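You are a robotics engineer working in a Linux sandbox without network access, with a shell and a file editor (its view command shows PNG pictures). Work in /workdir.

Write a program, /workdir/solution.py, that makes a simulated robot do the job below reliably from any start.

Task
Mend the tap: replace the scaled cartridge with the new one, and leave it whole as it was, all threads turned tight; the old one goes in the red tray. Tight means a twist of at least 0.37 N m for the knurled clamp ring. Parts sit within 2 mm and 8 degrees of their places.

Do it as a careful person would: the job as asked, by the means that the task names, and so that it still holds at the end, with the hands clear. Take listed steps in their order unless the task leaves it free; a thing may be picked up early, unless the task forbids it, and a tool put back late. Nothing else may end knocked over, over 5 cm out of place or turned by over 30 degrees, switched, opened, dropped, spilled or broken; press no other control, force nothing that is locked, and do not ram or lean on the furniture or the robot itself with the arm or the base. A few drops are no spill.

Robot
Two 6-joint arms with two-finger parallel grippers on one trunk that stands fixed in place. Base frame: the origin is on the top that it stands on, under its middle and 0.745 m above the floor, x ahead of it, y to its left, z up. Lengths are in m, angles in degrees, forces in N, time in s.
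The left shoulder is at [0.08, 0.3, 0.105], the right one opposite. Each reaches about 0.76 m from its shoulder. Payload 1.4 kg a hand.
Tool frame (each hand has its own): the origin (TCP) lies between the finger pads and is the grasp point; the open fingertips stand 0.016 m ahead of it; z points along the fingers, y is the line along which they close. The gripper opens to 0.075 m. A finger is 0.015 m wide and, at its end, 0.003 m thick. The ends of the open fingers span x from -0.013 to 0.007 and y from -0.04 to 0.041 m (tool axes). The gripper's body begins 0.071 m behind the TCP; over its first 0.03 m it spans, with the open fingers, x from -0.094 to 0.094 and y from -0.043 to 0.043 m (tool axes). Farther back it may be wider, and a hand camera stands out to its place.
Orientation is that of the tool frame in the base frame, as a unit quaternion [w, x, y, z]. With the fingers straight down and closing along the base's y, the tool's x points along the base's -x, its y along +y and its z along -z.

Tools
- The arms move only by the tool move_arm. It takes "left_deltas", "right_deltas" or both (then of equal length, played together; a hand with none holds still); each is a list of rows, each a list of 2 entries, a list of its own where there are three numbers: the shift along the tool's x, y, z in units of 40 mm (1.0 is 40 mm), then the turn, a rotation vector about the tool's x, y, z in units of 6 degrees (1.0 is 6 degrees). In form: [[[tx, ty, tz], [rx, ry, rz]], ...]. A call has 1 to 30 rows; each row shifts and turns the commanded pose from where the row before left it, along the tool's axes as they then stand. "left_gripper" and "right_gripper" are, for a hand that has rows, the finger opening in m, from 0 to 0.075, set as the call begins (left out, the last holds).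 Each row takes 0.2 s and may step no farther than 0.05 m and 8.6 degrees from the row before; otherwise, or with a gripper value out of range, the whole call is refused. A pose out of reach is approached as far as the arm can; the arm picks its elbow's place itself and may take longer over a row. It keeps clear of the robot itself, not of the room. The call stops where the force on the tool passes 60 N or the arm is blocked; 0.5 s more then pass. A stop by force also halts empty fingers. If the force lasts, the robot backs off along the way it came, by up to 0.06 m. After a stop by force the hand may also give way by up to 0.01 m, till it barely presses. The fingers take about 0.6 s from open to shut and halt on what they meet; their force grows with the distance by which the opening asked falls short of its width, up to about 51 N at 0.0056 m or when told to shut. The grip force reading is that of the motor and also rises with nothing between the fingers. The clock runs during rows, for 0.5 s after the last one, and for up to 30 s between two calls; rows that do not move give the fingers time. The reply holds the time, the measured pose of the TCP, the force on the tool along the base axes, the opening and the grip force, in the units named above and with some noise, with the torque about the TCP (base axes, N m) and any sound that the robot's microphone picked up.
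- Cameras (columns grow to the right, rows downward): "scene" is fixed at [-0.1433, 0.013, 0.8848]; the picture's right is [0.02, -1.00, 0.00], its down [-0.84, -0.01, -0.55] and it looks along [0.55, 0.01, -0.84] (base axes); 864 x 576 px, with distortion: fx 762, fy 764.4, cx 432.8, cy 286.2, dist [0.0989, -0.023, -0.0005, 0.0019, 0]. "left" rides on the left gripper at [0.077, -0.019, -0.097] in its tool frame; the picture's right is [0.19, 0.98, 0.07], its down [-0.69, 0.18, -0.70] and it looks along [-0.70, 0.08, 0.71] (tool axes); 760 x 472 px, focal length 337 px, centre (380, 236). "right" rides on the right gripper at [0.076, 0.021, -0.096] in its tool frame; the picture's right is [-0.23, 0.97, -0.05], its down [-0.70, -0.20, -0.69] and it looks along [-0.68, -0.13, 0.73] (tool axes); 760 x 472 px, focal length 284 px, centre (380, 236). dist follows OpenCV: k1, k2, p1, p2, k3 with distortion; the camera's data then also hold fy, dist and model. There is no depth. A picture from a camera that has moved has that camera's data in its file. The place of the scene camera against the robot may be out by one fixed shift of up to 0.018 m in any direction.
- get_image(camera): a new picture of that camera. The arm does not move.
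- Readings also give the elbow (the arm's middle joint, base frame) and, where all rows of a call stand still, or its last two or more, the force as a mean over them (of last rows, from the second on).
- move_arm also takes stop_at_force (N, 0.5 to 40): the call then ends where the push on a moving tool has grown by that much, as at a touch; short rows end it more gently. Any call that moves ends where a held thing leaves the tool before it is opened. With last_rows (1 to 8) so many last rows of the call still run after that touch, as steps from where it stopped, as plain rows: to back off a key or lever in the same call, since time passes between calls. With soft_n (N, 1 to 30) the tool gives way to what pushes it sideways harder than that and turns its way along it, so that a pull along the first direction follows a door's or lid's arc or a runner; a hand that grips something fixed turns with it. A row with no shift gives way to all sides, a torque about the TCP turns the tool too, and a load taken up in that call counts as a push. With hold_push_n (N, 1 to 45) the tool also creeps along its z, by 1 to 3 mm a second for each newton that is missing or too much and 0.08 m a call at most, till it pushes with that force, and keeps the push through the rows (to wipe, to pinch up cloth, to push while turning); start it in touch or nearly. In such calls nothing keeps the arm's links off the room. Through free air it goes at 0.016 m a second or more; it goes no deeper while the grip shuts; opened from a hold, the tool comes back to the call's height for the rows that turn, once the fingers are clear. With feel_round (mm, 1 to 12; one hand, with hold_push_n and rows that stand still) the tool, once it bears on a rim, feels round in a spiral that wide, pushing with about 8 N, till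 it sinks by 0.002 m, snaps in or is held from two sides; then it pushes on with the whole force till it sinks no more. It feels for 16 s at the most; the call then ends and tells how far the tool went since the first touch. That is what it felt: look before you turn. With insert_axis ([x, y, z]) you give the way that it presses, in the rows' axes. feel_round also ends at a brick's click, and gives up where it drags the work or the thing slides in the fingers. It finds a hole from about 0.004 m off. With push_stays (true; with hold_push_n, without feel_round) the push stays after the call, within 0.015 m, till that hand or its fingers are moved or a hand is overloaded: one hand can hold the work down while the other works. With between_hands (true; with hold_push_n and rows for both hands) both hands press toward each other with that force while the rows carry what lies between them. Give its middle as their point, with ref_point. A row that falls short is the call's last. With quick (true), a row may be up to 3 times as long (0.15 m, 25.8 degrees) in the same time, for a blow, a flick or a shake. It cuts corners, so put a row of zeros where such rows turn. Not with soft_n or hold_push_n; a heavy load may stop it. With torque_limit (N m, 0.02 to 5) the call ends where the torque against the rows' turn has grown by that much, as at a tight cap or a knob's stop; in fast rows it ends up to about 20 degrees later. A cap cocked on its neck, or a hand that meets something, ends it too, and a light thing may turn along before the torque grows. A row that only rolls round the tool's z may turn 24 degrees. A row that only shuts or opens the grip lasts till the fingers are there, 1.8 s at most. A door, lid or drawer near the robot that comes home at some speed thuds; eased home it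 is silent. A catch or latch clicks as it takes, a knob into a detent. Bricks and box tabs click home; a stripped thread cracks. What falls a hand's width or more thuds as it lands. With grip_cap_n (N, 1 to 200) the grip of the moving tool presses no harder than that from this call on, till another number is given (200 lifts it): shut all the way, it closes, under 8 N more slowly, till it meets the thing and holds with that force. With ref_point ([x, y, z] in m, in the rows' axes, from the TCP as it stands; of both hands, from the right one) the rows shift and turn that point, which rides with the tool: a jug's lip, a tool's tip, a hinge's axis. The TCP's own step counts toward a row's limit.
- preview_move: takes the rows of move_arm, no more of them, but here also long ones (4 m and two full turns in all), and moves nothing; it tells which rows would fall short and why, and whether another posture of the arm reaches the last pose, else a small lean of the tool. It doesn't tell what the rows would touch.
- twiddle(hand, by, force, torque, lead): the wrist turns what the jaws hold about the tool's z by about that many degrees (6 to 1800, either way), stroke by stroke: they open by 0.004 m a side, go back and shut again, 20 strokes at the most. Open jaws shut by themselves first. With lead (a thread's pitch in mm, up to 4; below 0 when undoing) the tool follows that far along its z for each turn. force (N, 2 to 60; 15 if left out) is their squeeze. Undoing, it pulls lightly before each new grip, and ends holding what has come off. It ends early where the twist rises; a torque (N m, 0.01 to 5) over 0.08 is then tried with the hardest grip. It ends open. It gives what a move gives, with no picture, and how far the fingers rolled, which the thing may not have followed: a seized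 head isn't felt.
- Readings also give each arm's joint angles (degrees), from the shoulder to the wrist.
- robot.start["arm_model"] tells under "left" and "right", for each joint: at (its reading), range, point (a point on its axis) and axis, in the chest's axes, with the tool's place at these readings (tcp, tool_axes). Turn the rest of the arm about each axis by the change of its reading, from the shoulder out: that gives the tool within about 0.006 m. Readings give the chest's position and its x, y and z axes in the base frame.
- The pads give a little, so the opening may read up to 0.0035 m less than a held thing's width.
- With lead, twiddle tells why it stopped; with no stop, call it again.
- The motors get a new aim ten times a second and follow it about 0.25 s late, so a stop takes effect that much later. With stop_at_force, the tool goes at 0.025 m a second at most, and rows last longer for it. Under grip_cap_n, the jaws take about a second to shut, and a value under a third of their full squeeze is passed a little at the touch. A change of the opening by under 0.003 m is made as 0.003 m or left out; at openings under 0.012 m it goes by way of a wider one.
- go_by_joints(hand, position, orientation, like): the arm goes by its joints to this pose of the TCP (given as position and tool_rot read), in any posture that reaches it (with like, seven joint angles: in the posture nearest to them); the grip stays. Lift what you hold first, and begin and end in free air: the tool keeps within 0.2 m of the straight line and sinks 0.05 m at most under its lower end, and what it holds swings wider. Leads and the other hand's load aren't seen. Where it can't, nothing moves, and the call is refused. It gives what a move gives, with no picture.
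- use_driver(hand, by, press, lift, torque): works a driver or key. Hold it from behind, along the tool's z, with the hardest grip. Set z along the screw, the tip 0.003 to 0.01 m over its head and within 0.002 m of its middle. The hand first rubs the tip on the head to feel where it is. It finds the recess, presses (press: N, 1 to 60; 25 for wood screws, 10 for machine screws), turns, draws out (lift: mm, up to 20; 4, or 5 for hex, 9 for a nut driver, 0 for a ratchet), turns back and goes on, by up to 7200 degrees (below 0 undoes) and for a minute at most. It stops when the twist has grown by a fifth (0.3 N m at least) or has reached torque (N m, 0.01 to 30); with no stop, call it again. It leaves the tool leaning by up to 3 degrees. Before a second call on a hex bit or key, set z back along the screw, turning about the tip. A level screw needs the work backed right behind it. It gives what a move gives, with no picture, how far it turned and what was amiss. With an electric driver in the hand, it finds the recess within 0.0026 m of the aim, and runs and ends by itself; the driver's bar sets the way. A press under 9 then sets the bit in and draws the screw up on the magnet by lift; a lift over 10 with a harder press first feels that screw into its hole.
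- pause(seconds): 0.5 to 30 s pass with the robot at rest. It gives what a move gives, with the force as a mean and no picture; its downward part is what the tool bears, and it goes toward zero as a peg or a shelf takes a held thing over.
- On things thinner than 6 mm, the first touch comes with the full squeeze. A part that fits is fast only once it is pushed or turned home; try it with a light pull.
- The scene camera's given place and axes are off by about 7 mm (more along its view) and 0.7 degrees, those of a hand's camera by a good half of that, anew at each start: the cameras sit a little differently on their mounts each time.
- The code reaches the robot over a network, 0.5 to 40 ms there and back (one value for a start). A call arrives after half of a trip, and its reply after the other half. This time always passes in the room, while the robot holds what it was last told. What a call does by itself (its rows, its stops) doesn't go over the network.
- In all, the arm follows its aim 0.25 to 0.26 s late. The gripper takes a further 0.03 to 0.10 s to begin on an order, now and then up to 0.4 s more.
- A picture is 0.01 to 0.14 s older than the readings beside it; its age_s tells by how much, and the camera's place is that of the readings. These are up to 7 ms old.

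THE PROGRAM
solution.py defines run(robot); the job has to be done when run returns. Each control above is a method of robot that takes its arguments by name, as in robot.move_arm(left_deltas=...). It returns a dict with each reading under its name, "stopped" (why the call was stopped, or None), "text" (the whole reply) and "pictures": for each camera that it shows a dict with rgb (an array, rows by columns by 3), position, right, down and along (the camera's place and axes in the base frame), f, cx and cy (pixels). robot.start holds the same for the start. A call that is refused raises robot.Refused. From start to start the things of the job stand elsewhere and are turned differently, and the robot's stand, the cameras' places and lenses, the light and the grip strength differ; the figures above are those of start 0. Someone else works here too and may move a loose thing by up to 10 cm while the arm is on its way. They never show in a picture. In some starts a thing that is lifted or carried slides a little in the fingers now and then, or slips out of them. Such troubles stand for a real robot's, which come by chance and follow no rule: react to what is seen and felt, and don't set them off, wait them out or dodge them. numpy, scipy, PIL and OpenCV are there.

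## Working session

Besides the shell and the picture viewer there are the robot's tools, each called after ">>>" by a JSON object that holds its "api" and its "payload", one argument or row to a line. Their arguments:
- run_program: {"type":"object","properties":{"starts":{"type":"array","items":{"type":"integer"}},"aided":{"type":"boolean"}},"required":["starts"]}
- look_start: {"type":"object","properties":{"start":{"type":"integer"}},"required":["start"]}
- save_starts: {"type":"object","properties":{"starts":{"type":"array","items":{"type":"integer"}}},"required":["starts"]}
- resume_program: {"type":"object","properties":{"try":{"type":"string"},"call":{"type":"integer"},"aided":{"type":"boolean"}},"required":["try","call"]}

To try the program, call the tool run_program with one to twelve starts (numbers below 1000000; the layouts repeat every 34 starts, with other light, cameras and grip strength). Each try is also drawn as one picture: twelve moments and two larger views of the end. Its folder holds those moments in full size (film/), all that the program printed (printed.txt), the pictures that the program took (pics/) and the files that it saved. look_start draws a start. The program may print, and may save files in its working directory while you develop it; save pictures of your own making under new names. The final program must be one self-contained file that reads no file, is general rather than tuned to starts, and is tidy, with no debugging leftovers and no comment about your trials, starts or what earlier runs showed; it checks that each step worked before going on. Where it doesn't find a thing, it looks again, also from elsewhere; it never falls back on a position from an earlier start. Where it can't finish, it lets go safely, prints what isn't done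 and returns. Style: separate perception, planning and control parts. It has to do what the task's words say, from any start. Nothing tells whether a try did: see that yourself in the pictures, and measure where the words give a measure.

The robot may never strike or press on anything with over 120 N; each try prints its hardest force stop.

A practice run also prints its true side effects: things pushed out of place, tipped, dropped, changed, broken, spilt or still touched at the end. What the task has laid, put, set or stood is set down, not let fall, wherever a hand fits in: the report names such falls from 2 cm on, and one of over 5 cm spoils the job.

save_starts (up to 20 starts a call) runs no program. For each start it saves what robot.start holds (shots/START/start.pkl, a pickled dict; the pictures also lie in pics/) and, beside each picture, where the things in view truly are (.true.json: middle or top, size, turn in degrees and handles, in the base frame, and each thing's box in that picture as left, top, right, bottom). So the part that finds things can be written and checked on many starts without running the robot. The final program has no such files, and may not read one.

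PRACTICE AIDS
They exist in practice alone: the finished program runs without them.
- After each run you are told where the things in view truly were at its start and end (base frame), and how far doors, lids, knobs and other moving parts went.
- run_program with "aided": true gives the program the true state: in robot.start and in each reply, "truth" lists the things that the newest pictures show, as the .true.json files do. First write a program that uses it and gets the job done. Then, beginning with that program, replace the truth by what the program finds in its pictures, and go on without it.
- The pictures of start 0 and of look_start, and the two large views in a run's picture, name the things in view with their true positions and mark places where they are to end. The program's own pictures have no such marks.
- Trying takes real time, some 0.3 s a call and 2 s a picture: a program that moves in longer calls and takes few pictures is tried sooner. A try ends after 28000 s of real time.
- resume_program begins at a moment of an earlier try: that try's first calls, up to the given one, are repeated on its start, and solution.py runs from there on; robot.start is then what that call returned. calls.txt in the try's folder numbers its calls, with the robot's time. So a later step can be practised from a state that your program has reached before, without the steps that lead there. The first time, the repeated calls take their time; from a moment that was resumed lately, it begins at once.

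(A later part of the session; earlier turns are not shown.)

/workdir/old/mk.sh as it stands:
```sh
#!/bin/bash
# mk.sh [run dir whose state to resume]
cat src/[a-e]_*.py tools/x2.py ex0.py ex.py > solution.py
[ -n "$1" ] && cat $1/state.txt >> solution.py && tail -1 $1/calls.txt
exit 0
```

```bash
cd /workdir && wc -l src/*.py && cat mk.sh
```

```text
   127 src/a_geom.py
   165 src/b_shapes.py
   274 src/c_fit.py
   157 src/d_models.py
    98 src/e_arm.py
   230 src/f_belief.py
   215 src/g_eyes.py
   302 src/h_plan.py
   180 src/i_control.py
   608 src/j_job.py
  2356 total
#!/bin/bash
# mk.sh            debug build      | mk.sh final
# mk.sh STATE.pkl SKIP [LAST] [FIRST-expr]   resume build
cd /workdir
if [ "$1" = final ]; then cat src/[a-j]_*.py > solution.py; python3 -m py_compile solution.py; exit; fi
cat src/[a-j]_*.py tools/snap.py tools/debug.py > solution.py; [ -n "$4" ] && cat ex.py >> solution.py
python3 - "$@" <<'P' >> solution.py
import sys,base64,zlib
a=sys.argv[1:]+['']*4
print('RESUME=%r'%(base64.b64encode(zlib.compress(open(a[0],'rb').read())).decode() if a[0] else None))
print('SKIP=%s; LAST=%s; FIRST=%r'%(a[1] or 0,a[2] or None,a[3]))
P
python3 -m py_compile solution.py
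```

```bash
cd /workdir && cat src/j_*.py
```

```text
# ======================================================================================
# Skills, part 1: moving about and looking
# ======================================================================================

MIDDLE = np.array([0.32, 0.1, 0.0])  # of the space that both arms reach


class Missing(Trouble):
    """A thing is not where it was believed to be."""

    def __init__(self, thing):
        super().__init__("the " + thing.name + " is not where it was")
        self.thing = thing


class Looking:
    def __init__(self, robot):
        self.robot, self.world = robot, World(robot.start)
        self.plan, self.tap = Planner(self.world), self.world.tap
        self.arms = []
        self.arms += [Arm(robot, self.world, hand, self.arms) for hand in self.world.hands]
        self.left, self.right = self.arms
        self.holding_tap, self.holding_joints = False, None

    def travel(self, arm, target, opening=OPEN):
        """Goes to a pose along a clear way; what the hand carries stays in its fingers."""
        opening = None if self.world.held_by(arm.hand) else opening
        arm.move(self.plan.route(arm.hand, target, opening), FAST, opening=opening)

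    def rest(self, *arms):
        """Takes arms out of the way."""
        for arm in arms:
            if arm is self.right and self.holding_tap:
                self.holding_tap = False
                arm.relax()
                arm.hand.strain()
                arm.toward(raised(arm.hand.place, 0.015) @ shift(z=-0.05))
            if length(self.plan.rest(arm.hand)[:3, 3] - arm.hand.position) > 0.03:
                self.travel(arm, self.plan.rest(arm.hand))

    def view(self, name):
        return View(self.world, name, self.robot.get_image(camera=name)["pictures"][name])

    def look(self, arm, *needed, also=()):
        """Takes a picture with a hand's camera and follows things in it; the needed ones must be there."""
        view = self.view(arm.side)
        for thing in needed:
            if view.follow(thing) is False:
                raise Missing(thing)
        for thing in filter(self.world.known, also):
            view.follow(thing)
        return view

    def outlooks(self, near):
        """Pictures of the table, at first around a position, from more and more places."""
        self.rest(self.right, self.left)
        yield self.view("scene")
        for point, arm in itertools.product((near, MIDDLE + [0, 0.2, 0], MIDDLE - [0, 0.2, 0]), self.arms):
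            self.rest(self.right, self.left)
            try:
                outlook = self.plan.viewpoint(arm.hand, point * [1, 1, 0], 0.38, (0, 12, 24))
            except Unreachable:
                continue
            self.travel(arm, outlook)
            yield self.view(arm.side)
            yield self.view("scene")

    def close_ups(self, arm, thing):
        """Close pictures of a thing, each from another side."""
        earlier = []
        for _ in range(4):
            self.travel(arm, self.plan.close_up(arm.hand, thing, earlier))
            earlier.append(unit(thing.middle - arm.hand.camera.position))
            yield self.view(arm.side)

    def inspect(self, thing):
        """Looks closely at a find until two pictures agree on how it lies, and tells whether they did."""
        other, arm = sorted(self.arms, key=lambda arm: -length(thing.middle - arm.chain.foot))
        self.rest(other)
        misses, before = 0, None
        for view in self.close_ups(arm, thing):
            if not view.spot(thing, thing.middle, 0):
                misses += 1
            elif before and length(thing.middle - before[0]) < 0.01 and thing.place[:3, 2] @ before[1] > 0.97:
                return True
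            else:
                before = thing.middle, thing.place[:3, 2]
            if misses > 1:
                break
        thing.lose()
        return False

    def seek(self, thing, near, radius):
        """Looks for a thing around a position."""
        dismissed = []
        for view in self.outlooks(near):
            if view.spot(thing, near, radius, dismissed=dismissed):
                with contextlib.suppress(Unreachable):
                    if self.inspect(thing):
                        return
                dismissed.append(thing.middle)
        thing.lose()
        raise Trouble("the " + thing.name + " cannot be found")

    def survey(self):
        """Finds the things, and learns how the cameras sit and how far off the arms' readings are."""
        world, confirmed = self.world, set()
        for arm in self.arms:
            self.view(arm.side).check_mount()
        for _ in range(2):
            view = self.view("scene")
            for thing in (self.tap, world.grey_tray, world.red_tray):
                if not world.known(thing):
                    view.spot(thing, MIDDLE, 1.0)
            self.rest(self.right, self.left)
        for thing in (self.tap, world.grey_tray):
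            if not world.known(thing):
                self.seek(thing, MIDDLE, 1.0)
        behind = (self.tap.position + world.grey_tray.position) / 2 + [0.23, 0, 0]
        view = self.view("scene")
        view.spot(world.leaflet, behind, 0.22)
        view.spot(world.new, world.grey_tray.position, 0.2, upright=True)
        loose = (world.grey_tray, world.red_tray, world.new)
        for arm in self.arms:
            self.travel(arm, self.plan.viewpoint(arm.hand, self.tap.position + UP * 0.07, 0.32, (12, 24, 36),
                                                 self.plan.on_tap()))
            view = self.look(arm, self.tap, also=[*loose, world.leaflet])
            view.check_mount()
            confirmed |= view.confirmed
            if not world.known(world.leaflet):
                view.spot(world.leaflet, behind, 0.22)
        for thing in loose:
            if thing not in confirmed:
                self.seek(thing, MIDDLE, 1.0)

    def find_key(self, part):
        """Finds which way the lug of a standing cartridge points, looking from as many sides as that takes."""
        headings, scores = np.arange(0, 360, 4) * DEG, 0
        for view in self.close_ups(self.left, part):
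            if view.follow(part) is False:
                raise Missing(part)
            scores += view.key_scores(part, headings)
            best = headings[np.argmax(scores)]
            part.pose = part.pose @ turn(z=best - heading(part.place))
            part.loosen(doubt(0, (0, 0, 2)))
            if scores.max() - scores[np.abs(wrap(headings - best)) > 25 * DEG].max() > 12:
                return


# ======================================================================================
# Skills, part 2: picking up and putting down
# ======================================================================================

class Handling(Looking):
    def close_on(self, arm, part, grip):
        """Shuts the fingers, which draw the part to their middle and square it up."""
        arm.fingers(0.0)
        if not arm.holds(part):
            arm.release(part)
            raise Trouble("the fingers did not get hold of the " + part.name) if part.seated else Missing(part)
        held, pads = part.within(arm.hand), part.model.tips + 8 * MM
        if part.makeshift:
            held = nudge(as_six(held @ grip) * [1, 0, 1, 0, 1, 0]) @ inverse(grip)
        else:
            direction, lean = part.model.squared(bearing(-inverse(held)[:3, 0])), np.arctan2(-held[0, 2], -held[2, 2])
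            held = pose(apply(held, UP * pads) * [1, 0, 1]) @ inverse(leaning(direction, lean)) @ shift(z=-pads)
        self.world.hold(arm.hand, part, held)

    def grasp(self, arm, part, choose_grip):
        """Closes in on a part, starting anew whenever it turns out to be elsewhere, and takes hold of it."""
        guide = self.tap if part.seated else part
        for _ in range(6):
            grip, part.makeshift = choose_grip(arm.hand, part)
            self.travel(arm, lookout(part.place @ grip))
            self.look(arm, guide)
            if not arm.is_over(lookout(part.place @ grip), 12 * MM):
                continue
            arm.settle(lookout(part.place @ grip), 4 * MM)
            arm.slide(drawn(part.place @ grip, 16 * MM), opening=part.width + 0.025)
            self.look(arm, guide)
            if arm.is_over(drawn(part.place @ grip, 16 * MM), 6 * MM):
                arm.slide(part.place @ grip)
                arm.settle(part.place @ grip, 1.5 * MM)
                if length((part.place @ grip)[:3, 3] - arm.hand.position) < 5 * MM:
                    return self.close_on(arm, part, grip)
            arm.toward(drawn(arm.hand.place, 35 * MM))
        raise Trouble("the fingers cannot get round the " + part.name) if part.seated else Missing(part)

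    def pick_up(self, part, arms, choose_grip):
        """Takes a loose part with the first of two arms that can grip it properly, or else anyhow. Gives that arm."""
        for arm in arms:
            if part.parent is arm.hand:
                return arm
        for arm in (arms[0], *arms):
            if arm is self.right:
                self.rest(self.right, self.left)
            if self.plan.can_pick(arm.hand, part):
                break
            self.rest(self.right)
        else:
            arm = min(arms, key=lambda arm: self.plan.makeshift(arm.hand, part)[0])
            choose_grip = self.plan.grip_anyhow
        self.grasp(arm, part, choose_grip)
        arm.rise(45 * MM if part.makeshift else 25 * MM)
        return arm

    def set_down(self, arm, part, place, tray=None):
        """Puts a held part down at a place on the table or in a tray."""
        world = self.world
        guide = tray or world.grey_tray
        spot = inverse(guide.place) @ place

        def target():
            return world.resting(part, guide.place @ spot) @ inverse(part.pose)

        self.travel(arm, raised(target(), 45 * MM))
        self.look(arm, *[tray] * bool(tray), also=[part] if tray else [guide, part])
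        arm.slide(raised(target(), 7 * MM))
        if not arm.touch_down(target()):
            raise Trouble("nothing was felt under the " + part.name)
        there = part.place if tilt(place) > 60 * DEG else pose(part.position) @ turn(z=heading(part.place))
        world.stand(part, world.resting(part, there), doubt(3, 4) if part.makeshift else doubt((1, 1, 0.5), (0.2, 0.2, 2)),
                    inherited=(1, 1, 0, 0, 0, 1))
        arm.release(part)
        arm.back_off()
        if part.makeshift and not self.inspect(part):
            raise Missing(part)
        self.look(arm, part)

    def park(self, arm, part, taker):
        self.set_down(arm, part, self.plan.parking(arm.hand, part, taker.hand))


# ======================================================================================
# Skills, part 3: work on the tap, which the right hand holds down
# ======================================================================================

class Fitting(Handling):
    HOLD_FORCE, TWIST_HOLD_FORCE, PULL_FORCE = 24.0, 31.0, 38.0
    TIGHT = 0.64  # N m; well above what is asked, since the joints' friction takes a part of it

    def press_tap(self, force=HOLD_FORCE):
        self.right.bear([self.holding_joints], -force * UP)
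        self.world.right.strain()
        self.tap.loosen(doubt((0.7, 0.7, 0), (0, 0, 0.7)))

    def hold_tap(self):
        """The right hand presses the tap's plate to the table, and stays so."""
        arm = self.right
        for _ in range(4):
            if self.holding_tap:
                return self.press_tap()
            spot = inverse(self.tap.place) @ self.plan.hold(arm.hand)
            far, near = raised(spot, 20 * MM) @ shift(z=-70 * MM), raised(spot, 8 * MM) @ shift(z=-8 * MM)
            self.travel(arm, self.tap.place @ far, 0.0)
            self.look(arm, self.tap)
            if arm.is_over(self.tap.place @ far, 15 * MM):
                arm.slide(self.tap.place @ near)
                self.holding_tap = True
                self.look(arm, self.tap)
                if not arm.touch_down(self.tap.place @ spot, 13 * MM):
                    break
                self.holding_joints = arm.hand.joints
        raise Missing(self.tap)

    def look_from_both_sides(self, part):
        self.look(self.left, self.tap, also=[part])
        self.look(self.right, also=[self.tap, part])

    def rise_of(self, part):
        return part.within(self.tap)[2, 3] - part.model.seat

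    def over_seat(self, part, angle, rise, aside=np.eye(4)):
        """The tool's pose with a held part so far above its seat."""
        return self.tap.place @ shift(z=part.model.seat + rise) @ turn(z=angle) @ aside @ inverse(part.pose)

    # ---- parts that slide ----

    def pull_off(self, part):
        """Pulls a held part straight up, a little harder whenever it does not come."""
        arm, start, first, force = self.left, self.world.left.place, self.rise_of(part), 4.0
        while self.rise_of(part) < part.model.travel + 3 * MM:
            if force > self.PULL_FORCE:
                self.let_go_on_tap(part)
                raise Trouble("the " + part.name + " does not come off")
            before = self.rise_of(part)
            arm.bear(arm.line(raised(start, before - first)), force=force * UP)
            force = max(force + 3.0 - 0.3 * (self.rise_of(part) - before) / MM, 4.0)
        arm.toward(raised(start, part.model.lift + 15 * MM - first))
        self.look(arm, self.tap, also=[part])

    def line_up(self, part, angle):
        """Brings a held part over its seat, just short of where it begins to fit."""
        arm, model = self.left, part.model
        self.travel(arm, self.over_seat(part, angle, model.lift + 14 * MM))
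        self.look_from_both_sides(part)
        arm.settle(self.over_seat(part, angle, model.lift + 10 * MM), 4 * MM)
        for _ in range(3):
            arm.slide(self.over_seat(part, angle, model.travel + 4 * MM))
            self.look_from_both_sides(part)
            if length(part.within(self.tap)[:2, 3]) < 2 * MM:
                break
        arm.settle(self.over_seat(part, angle, model.travel + 3 * MM), 0.6 * MM)

    def start_on(self, part, angle):
        """Lowers a part until it has begun to fit. If it lands on the rim, it is tipped and drawn over that."""
        arm, rim, tip = self.left, part.model.travel, (-5 if part is self.world.new else 5) * DEG

        def lower(side, rise, offset, share, down, drag=0.0):
            aside = turn(z=side) @ shift(offset * MM) @ turn(y=share * tip) @ turn(z=-side)
            way = arm.line(self.over_seat(part, angle, rim + rise * MM, aside))
            arm.bear(way, -down * UP - drag * (self.tap.place @ turn(z=angle + side))[:3, 0], SLOW)
            return self.rise_of(part) < rim - 3.5 * MM

        if lower(0, -3, 0, 0, 2.5) or lower(0, -4, 0, 0, 6):
            return
        for side in (45 + 135 * np.arange(7)) * DEG:
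            lower(side, 5, 3, 1, 0)
            self.look_from_both_sides(part)
            lower(side, -1, 3, 1, 2)
            lower(side, -3, -1, 1, 3, 4)
            if lower(side, -6, 0, 0, 3, 2) or lower(side, -6, 0, 0, 6):
                return
        raise Trouble("the " + part.name + " does not go on")

    def push_home(self, part):
        """Pushes straight down. Whenever the part does not go on, it is pushed harder, and wiggled to find its key."""
        arm, start, first = self.left, self.world.left.place, self.rise_of(part)
        axis, (firm, hardest), force, stalls = pose(part.position), part.model.push, 4.0, 0
        while force <= hardest and not (stalls > 1 and force > firm and self.rise_of(part) < 1 * MM):
            before = self.rise_of(part)
            target = raised(start, before - np.clip(before, 0, 5 * MM) - first)
            wiggle = (6, -6, 0) if stalls and part.model.period and before > 4 * MM else (0,)
            way = arm.line(*(axis @ turn(z=angle * DEG) @ inverse(axis) @ target for angle in wiggle))
            arm.bear(way, -force * UP, (0.008, 3 * DEG))
            if "snap" in arm.heard:
                return
            stalls = stalls + 1 if self.rise_of(part) > before - 3 * MM else 0
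            force += 4.0 if stalls else 0.0

    def snap_home(self, part, grip):
        """Presses on top of a part with the fingertips, which cannot slide off there, until it is heard to snap."""
        arm, (height, width) = self.left, np.array(part.model.crown) * MM
        on_top = drawn(grip, part.model.seat + height - part.model.tips + 4 * MM, -3 * MM)
        arm.slide(self.tap.place @ raised(on_top, 10 * MM), opening=width)
        self.look(arm, self.tap)
        arm.settle(self.tap.place @ raised(on_top, 5 * MM), 1 * MM)
        for force in (3, 16, 22, 28, 34, 40, 46):
            if "snap" not in arm.heard:
                arm.bear(arm.line(self.tap.place @ on_top), -force * UP, (0.008, 3 * DEG))
        arm.relax()
        arm.back_off()
        self.look_from_both_sides(part)
        if "snap" not in arm.heard:
            raise Trouble("the " + part.name + " does not snap into place")

    def let_go_on_tap(self, part):
        self.left.relax()
        part.attach(self.tap, part.within(self.tap), doubt((2, 2, 3), 2.5))
        self.left.release(part)
        self.left.back_off()
        self.look_from_both_sides(part)

    def confirm_seated(self, part):
        there = part.within(self.tap)
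        if (self.rise_of(part) > 1.3 * MM or length(there[:2, 3]) > 2.5 * MM or tilt(there) > 4 * DEG
                or (part.model.period and abs(heading(there)) > 6 * DEG)):
            raise Trouble("the " + part.name + " does not sit in its place")
        self.world.seat(part)

    # ---- the clamp ring ----

    def ring_grip(self, direction, lean, rise):
        return self.tap.place @ shift(z=RING.seat + rise) @ RING.grip(direction, lean)

    def hand_direction(self, near):
        """The left hand's direction against the tap, within half a turn of a given one."""
        return near + wrap(bearing(-self.world.left.within(self.tap)[:3, 0]) - near)

    def ring_arc(self, last, lean, rise, end_rise):
        first = self.hand_direction(last)
        return self.left.through([self.ring_grip(first + share * (last - first), lean, rise + share * (end_rise - rise))
                                  for share in np.linspace(0, 1, 25)[1:]])

    def reach_ring(self, direction, lean, rise):
        self.travel(self.left, lookout(self.ring_grip(direction, lean, rise)))
        self.look(self.left, self.tap)
        self.left.settle(lookout(self.ring_grip(direction, lean, rise)), 4 * MM)
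        self.left.slide(self.ring_grip(direction, lean, rise + 10 * MM))

    def grip_ring(self, direction, lean, rise, force=200):
        """Swings the open hand round the ring and grips it anew."""
        arm, ring = self.left, self.world.ring
        ring.attach(self.tap, shift(z=RING.seat + rise), doubt((0.2, 0.2, 1), 0.3))
        arm.move(self.ring_arc(direction, lean, rise + 3 * MM, rise), FAST)
        self.look(arm, self.tap, also=[ring])
        arm.settle(self.ring_grip(direction, lean, rise), 1.5 * MM)
        arm.fingers(0.0, force)
        if not arm.holds(ring):
            arm.release(ring)
            raise Trouble("the fingers did not get hold of the clamp ring")

    def twist_ring(self, twist):
        """Twists the gripped ring more and more, following it as it gives. Tells whether it stood the full twist."""
        arm, start, axis = self.left, self.world.left.place, pose(self.tap.position)
        angles, felt = [0.0], []
        self.press_tap(self.TWIST_HOLD_FORCE)
        for share in np.minimum(0.4 + 0.2 * np.arange(10), 1):
            target = axis @ turn(z=angles[-1] + np.sign(twist) * 0.3 * DEG) @ inverse(axis) @ start
            arm.bear(arm.line(target), twist=share * twist)
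            angles.append(heading(arm.hand.place @ inverse(start)))
            felt.append(arm.twist() / twist)
            stood = len(felt) > 4 and abs(angles[-1] - angles[-2]) < 0.7 * DEG and np.mean(felt[-2:]) > 0.75
            if stood or (len(felt) > 4 and np.mean(felt[-3:]) < 0.25):
                break
        arm.relax()
        self.press_tap()
        return stood

    def unscrew_ring(self):
        """Turns the ring stroke by stroke, and tries after each whether it lifts."""
        arm, ring = self.left, self.world.ring
        lean, low, high = self.plan.stroke()
        middle, rise = (low + high) / 2, np.clip(self.rise_of(ring), 0, THREAD_LENGTH)
        self.reach_ring(middle, lean, rise)
        for _ in range(int(6 * 2 * np.pi / (high - low))):
            self.grip_ring(low, lean, rise)
            after = min(rise + (high - low) * THREAD_LEAD, THREAD_LENGTH)
            if arm.wind(self.ring_arc(high, lean, rise, after), 0.3):
                if self.twist_ring(self.TIGHT) and self.twist_ring(2 * self.TIGHT):
                    arm.release(ring)
                    break
                arm.bear(self.ring_arc(high, lean, rise, after), pace=FAST)
            rise, start = after, arm.hand.place
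            if rise > 0.6 * THREAD_LENGTH:
                arm.bear(arm.line(raised(start, 5 * MM)), 2.5 * UP)
                if arm.hand.position[2] > start[2, 3] + 4.5 * MM:
                    self.world.hold(arm.hand, ring, inverse(RING.grip(high, lean)))
                    arm.move(self.ring_arc(middle, lean, rise + 12 * MM, RING.lift + 12 * MM), FAST)
                    return self.look(arm, self.tap, also=[ring])
            arm.release(ring)
        raise Trouble("the clamp ring does not come off")

    def screw_on_ring(self):
        """Runs the ring down with a grip so light that it slips when the ring is home, then tightens it."""
        arm, ring = self.left, self.world.ring
        lean, low, high = self.plan.stroke()
        middle, rise = (low + high) / 2, np.clip(self.rise_of(ring), 0, THREAD_LENGTH)
        self.reach_ring(middle, lean, rise)
        for _ in range(int(6 * 2 * np.pi / (high - low))):
            self.grip_ring(high, lean, rise, 22)
            snug = arm.wind(self.ring_arc(low, lean, rise, max(rise - (high - low) * THREAD_LEAD, 0)), 0.2, -1.5 * UP)
            rise = max(rise - (high - self.hand_direction(middle)) * THREAD_LEAD, 0)
            arm.release(ring)
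            if snug:
                self.press_tap()
                self.grip_ring(middle, lean, rise)
                home = self.rise_of(ring) < THREAD_LENGTH / 2
                stood = self.twist_ring(-self.TIGHT if home else -self.TIGHT / 2)
                arm.release(ring)
                if stood and not home:
                    raise Trouble("the clamp ring binds")
                if stood:
                    arm.back_off()
                    return self.look_from_both_sides(ring)
        raise Trouble("the clamp ring does not get tight")


# ======================================================================================
# The job: each step goes on from whatever state it finds, so that it can be tried again
# ======================================================================================

class Job(Fitting):
    TRIES = 5

    def take_off(self, part):
        if part.parent is self.tap:
            self.hold_tap()
            if part is self.world.ring:
                self.unscrew_ring()
            else:
                self.grasp(self.left, part, self.plan.grip_to_remove)
                self.pull_off(part)

    def put_aside(self, part):
        self.take_off(part)
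        if part.parent is self.world.left:
            self.park(self.left, part, self.left)

    def discard(self, part):
        """Stands a part in the red tray; if the left hand cannot reach that, it leaves the part for the right one."""
        world, tray = self.world, self.world.red_tray
        self.take_off(part)
        for _ in range(4):
            if part.parent is world.table and world.inside(tray, part.position) > 0.018:
                return
            arm = self.pick_up(part, (self.right, self.left), self.plan.grip_to_remove)
            self.rest(*(other for other in self.arms if other is not arm))
            place = self.plan.tray_spot(arm.hand, part, self.holding_joints)
            if place is None:
                self.park(arm, part, self.right)
            else:
                self.set_down(arm, part, place, tray)
        raise Trouble("the " + part.name + " is not in the red tray")

    def fetch(self, part):
        """Gets a part into the left hand so that it can go on the tap, and tells how it is to be turned there."""
        def choose_grip(hand, _):
            if part is self.world.new and hand is self.world.left:
                self.find_key(part)
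            return self.plan.grip_to_fit(hand, part)

        for _ in range(4):
            arm = self.pick_up(part, self.arms, choose_grip)
            angle = self.plan.fitting_turn(part)
            if angle is not None:
                return angle
            self.park(arm, part, self.left)
        raise Trouble("the " + part.name + " cannot be held so that it fits")

    def put_on(self, part):
        if part.parent is self.tap:
            self.put_aside(part)
        angle = self.fetch(part)
        self.hold_tap()
        self.line_up(part, angle)
        grip, self.left.heard = turn(z=angle) @ inverse(part.pose), ""
        self.start_on(part, angle)
        self.push_home(part)
        self.let_go_on_tap(part)
        if part.model.crown and "snap" not in self.left.heard and self.rise_of(part) < 5 * MM:
            self.snap_home(part, grip)
        if part is self.world.ring:
            self.screw_on_ring()
        self.confirm_seated(part)

    def steps(self):
        world = self.world
        return [("find the tap, the trays and the new cartridge", self.survey),
                ("take off the lever", self.put_aside, world.lever),
                ("take off the dome", self.put_aside, world.dome),
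                ("unscrew the clamp ring", self.put_aside, world.ring),
                ("move the old cartridge to the red tray", self.discard, world.old),
                ("fit the new cartridge", self.put_on, world.new),
                ("screw the clamp ring tight", self.put_on, world.ring),
                ("put on the dome", self.put_on, world.dome),
                ("put on the lever", self.put_on, world.lever)]

    def get_clear(self):
        """Takes the working hands up and away from whatever they were at."""
        for arm in self.arms:
            part = self.world.held_by(arm.hand)
            if part and length(part.within(self.tap)[:2, 3]) < 0.015 and self.rise_of(part) < part.model.lift:
                self.hold_tap()
                self.pull_off(part)
            elif not (arm is self.right and self.holding_tap) and self.plan.is_hemmed_in(arm.hand):
                arm.rise(35 * MM)

    def recover(self, trouble):
        thing = getattr(trouble, "thing", None)
        if not thing:
            self.world.left.troubled.append(self.world.left.joints)
        self.get_clear()
        if thing:
            self.rest(self.right, self.left)
            self.seek(thing, thing.position, 0.25)

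    def attempt(self, action, *arguments):
        """Does a step. After a mishap, things are put in order and the step is tried again."""
        pending = []
        for _ in range(self.TRIES):
            try:
                while pending:
                    self.recover(pending[-1])
                    pending.pop()
                return action(*arguments)
            except Trouble as trouble:
                print("Trouble:", trouble)
                pending.append(trouble)
        raise pending[-1]

    def withdraw(self):
        """Puts down what the hands still hold, and takes them away."""
        for arm in self.arms:
            part = self.world.held_by(arm.hand)
            if part:
                with contextlib.suppress(Trouble, self.robot.Refused):
                    self.get_clear()
                    self.park(arm, part, arm)
        for arm in self.arms:
            with contextlib.suppress(Trouble, self.robot.Refused):
                self.rest(arm)


def run(robot):
    job = Job(robot)
    steps = job.steps()
    try:
        while steps:
            job.attempt(*steps[0][1:])
            steps.pop(0)
        print("The tap is mended.")
    except (Trouble, robot.Refused) as trouble:
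        print("Stopped:", trouble)
        print("Not done:", "; ".join(step[0] for step in steps))
    job.withdraw()
```

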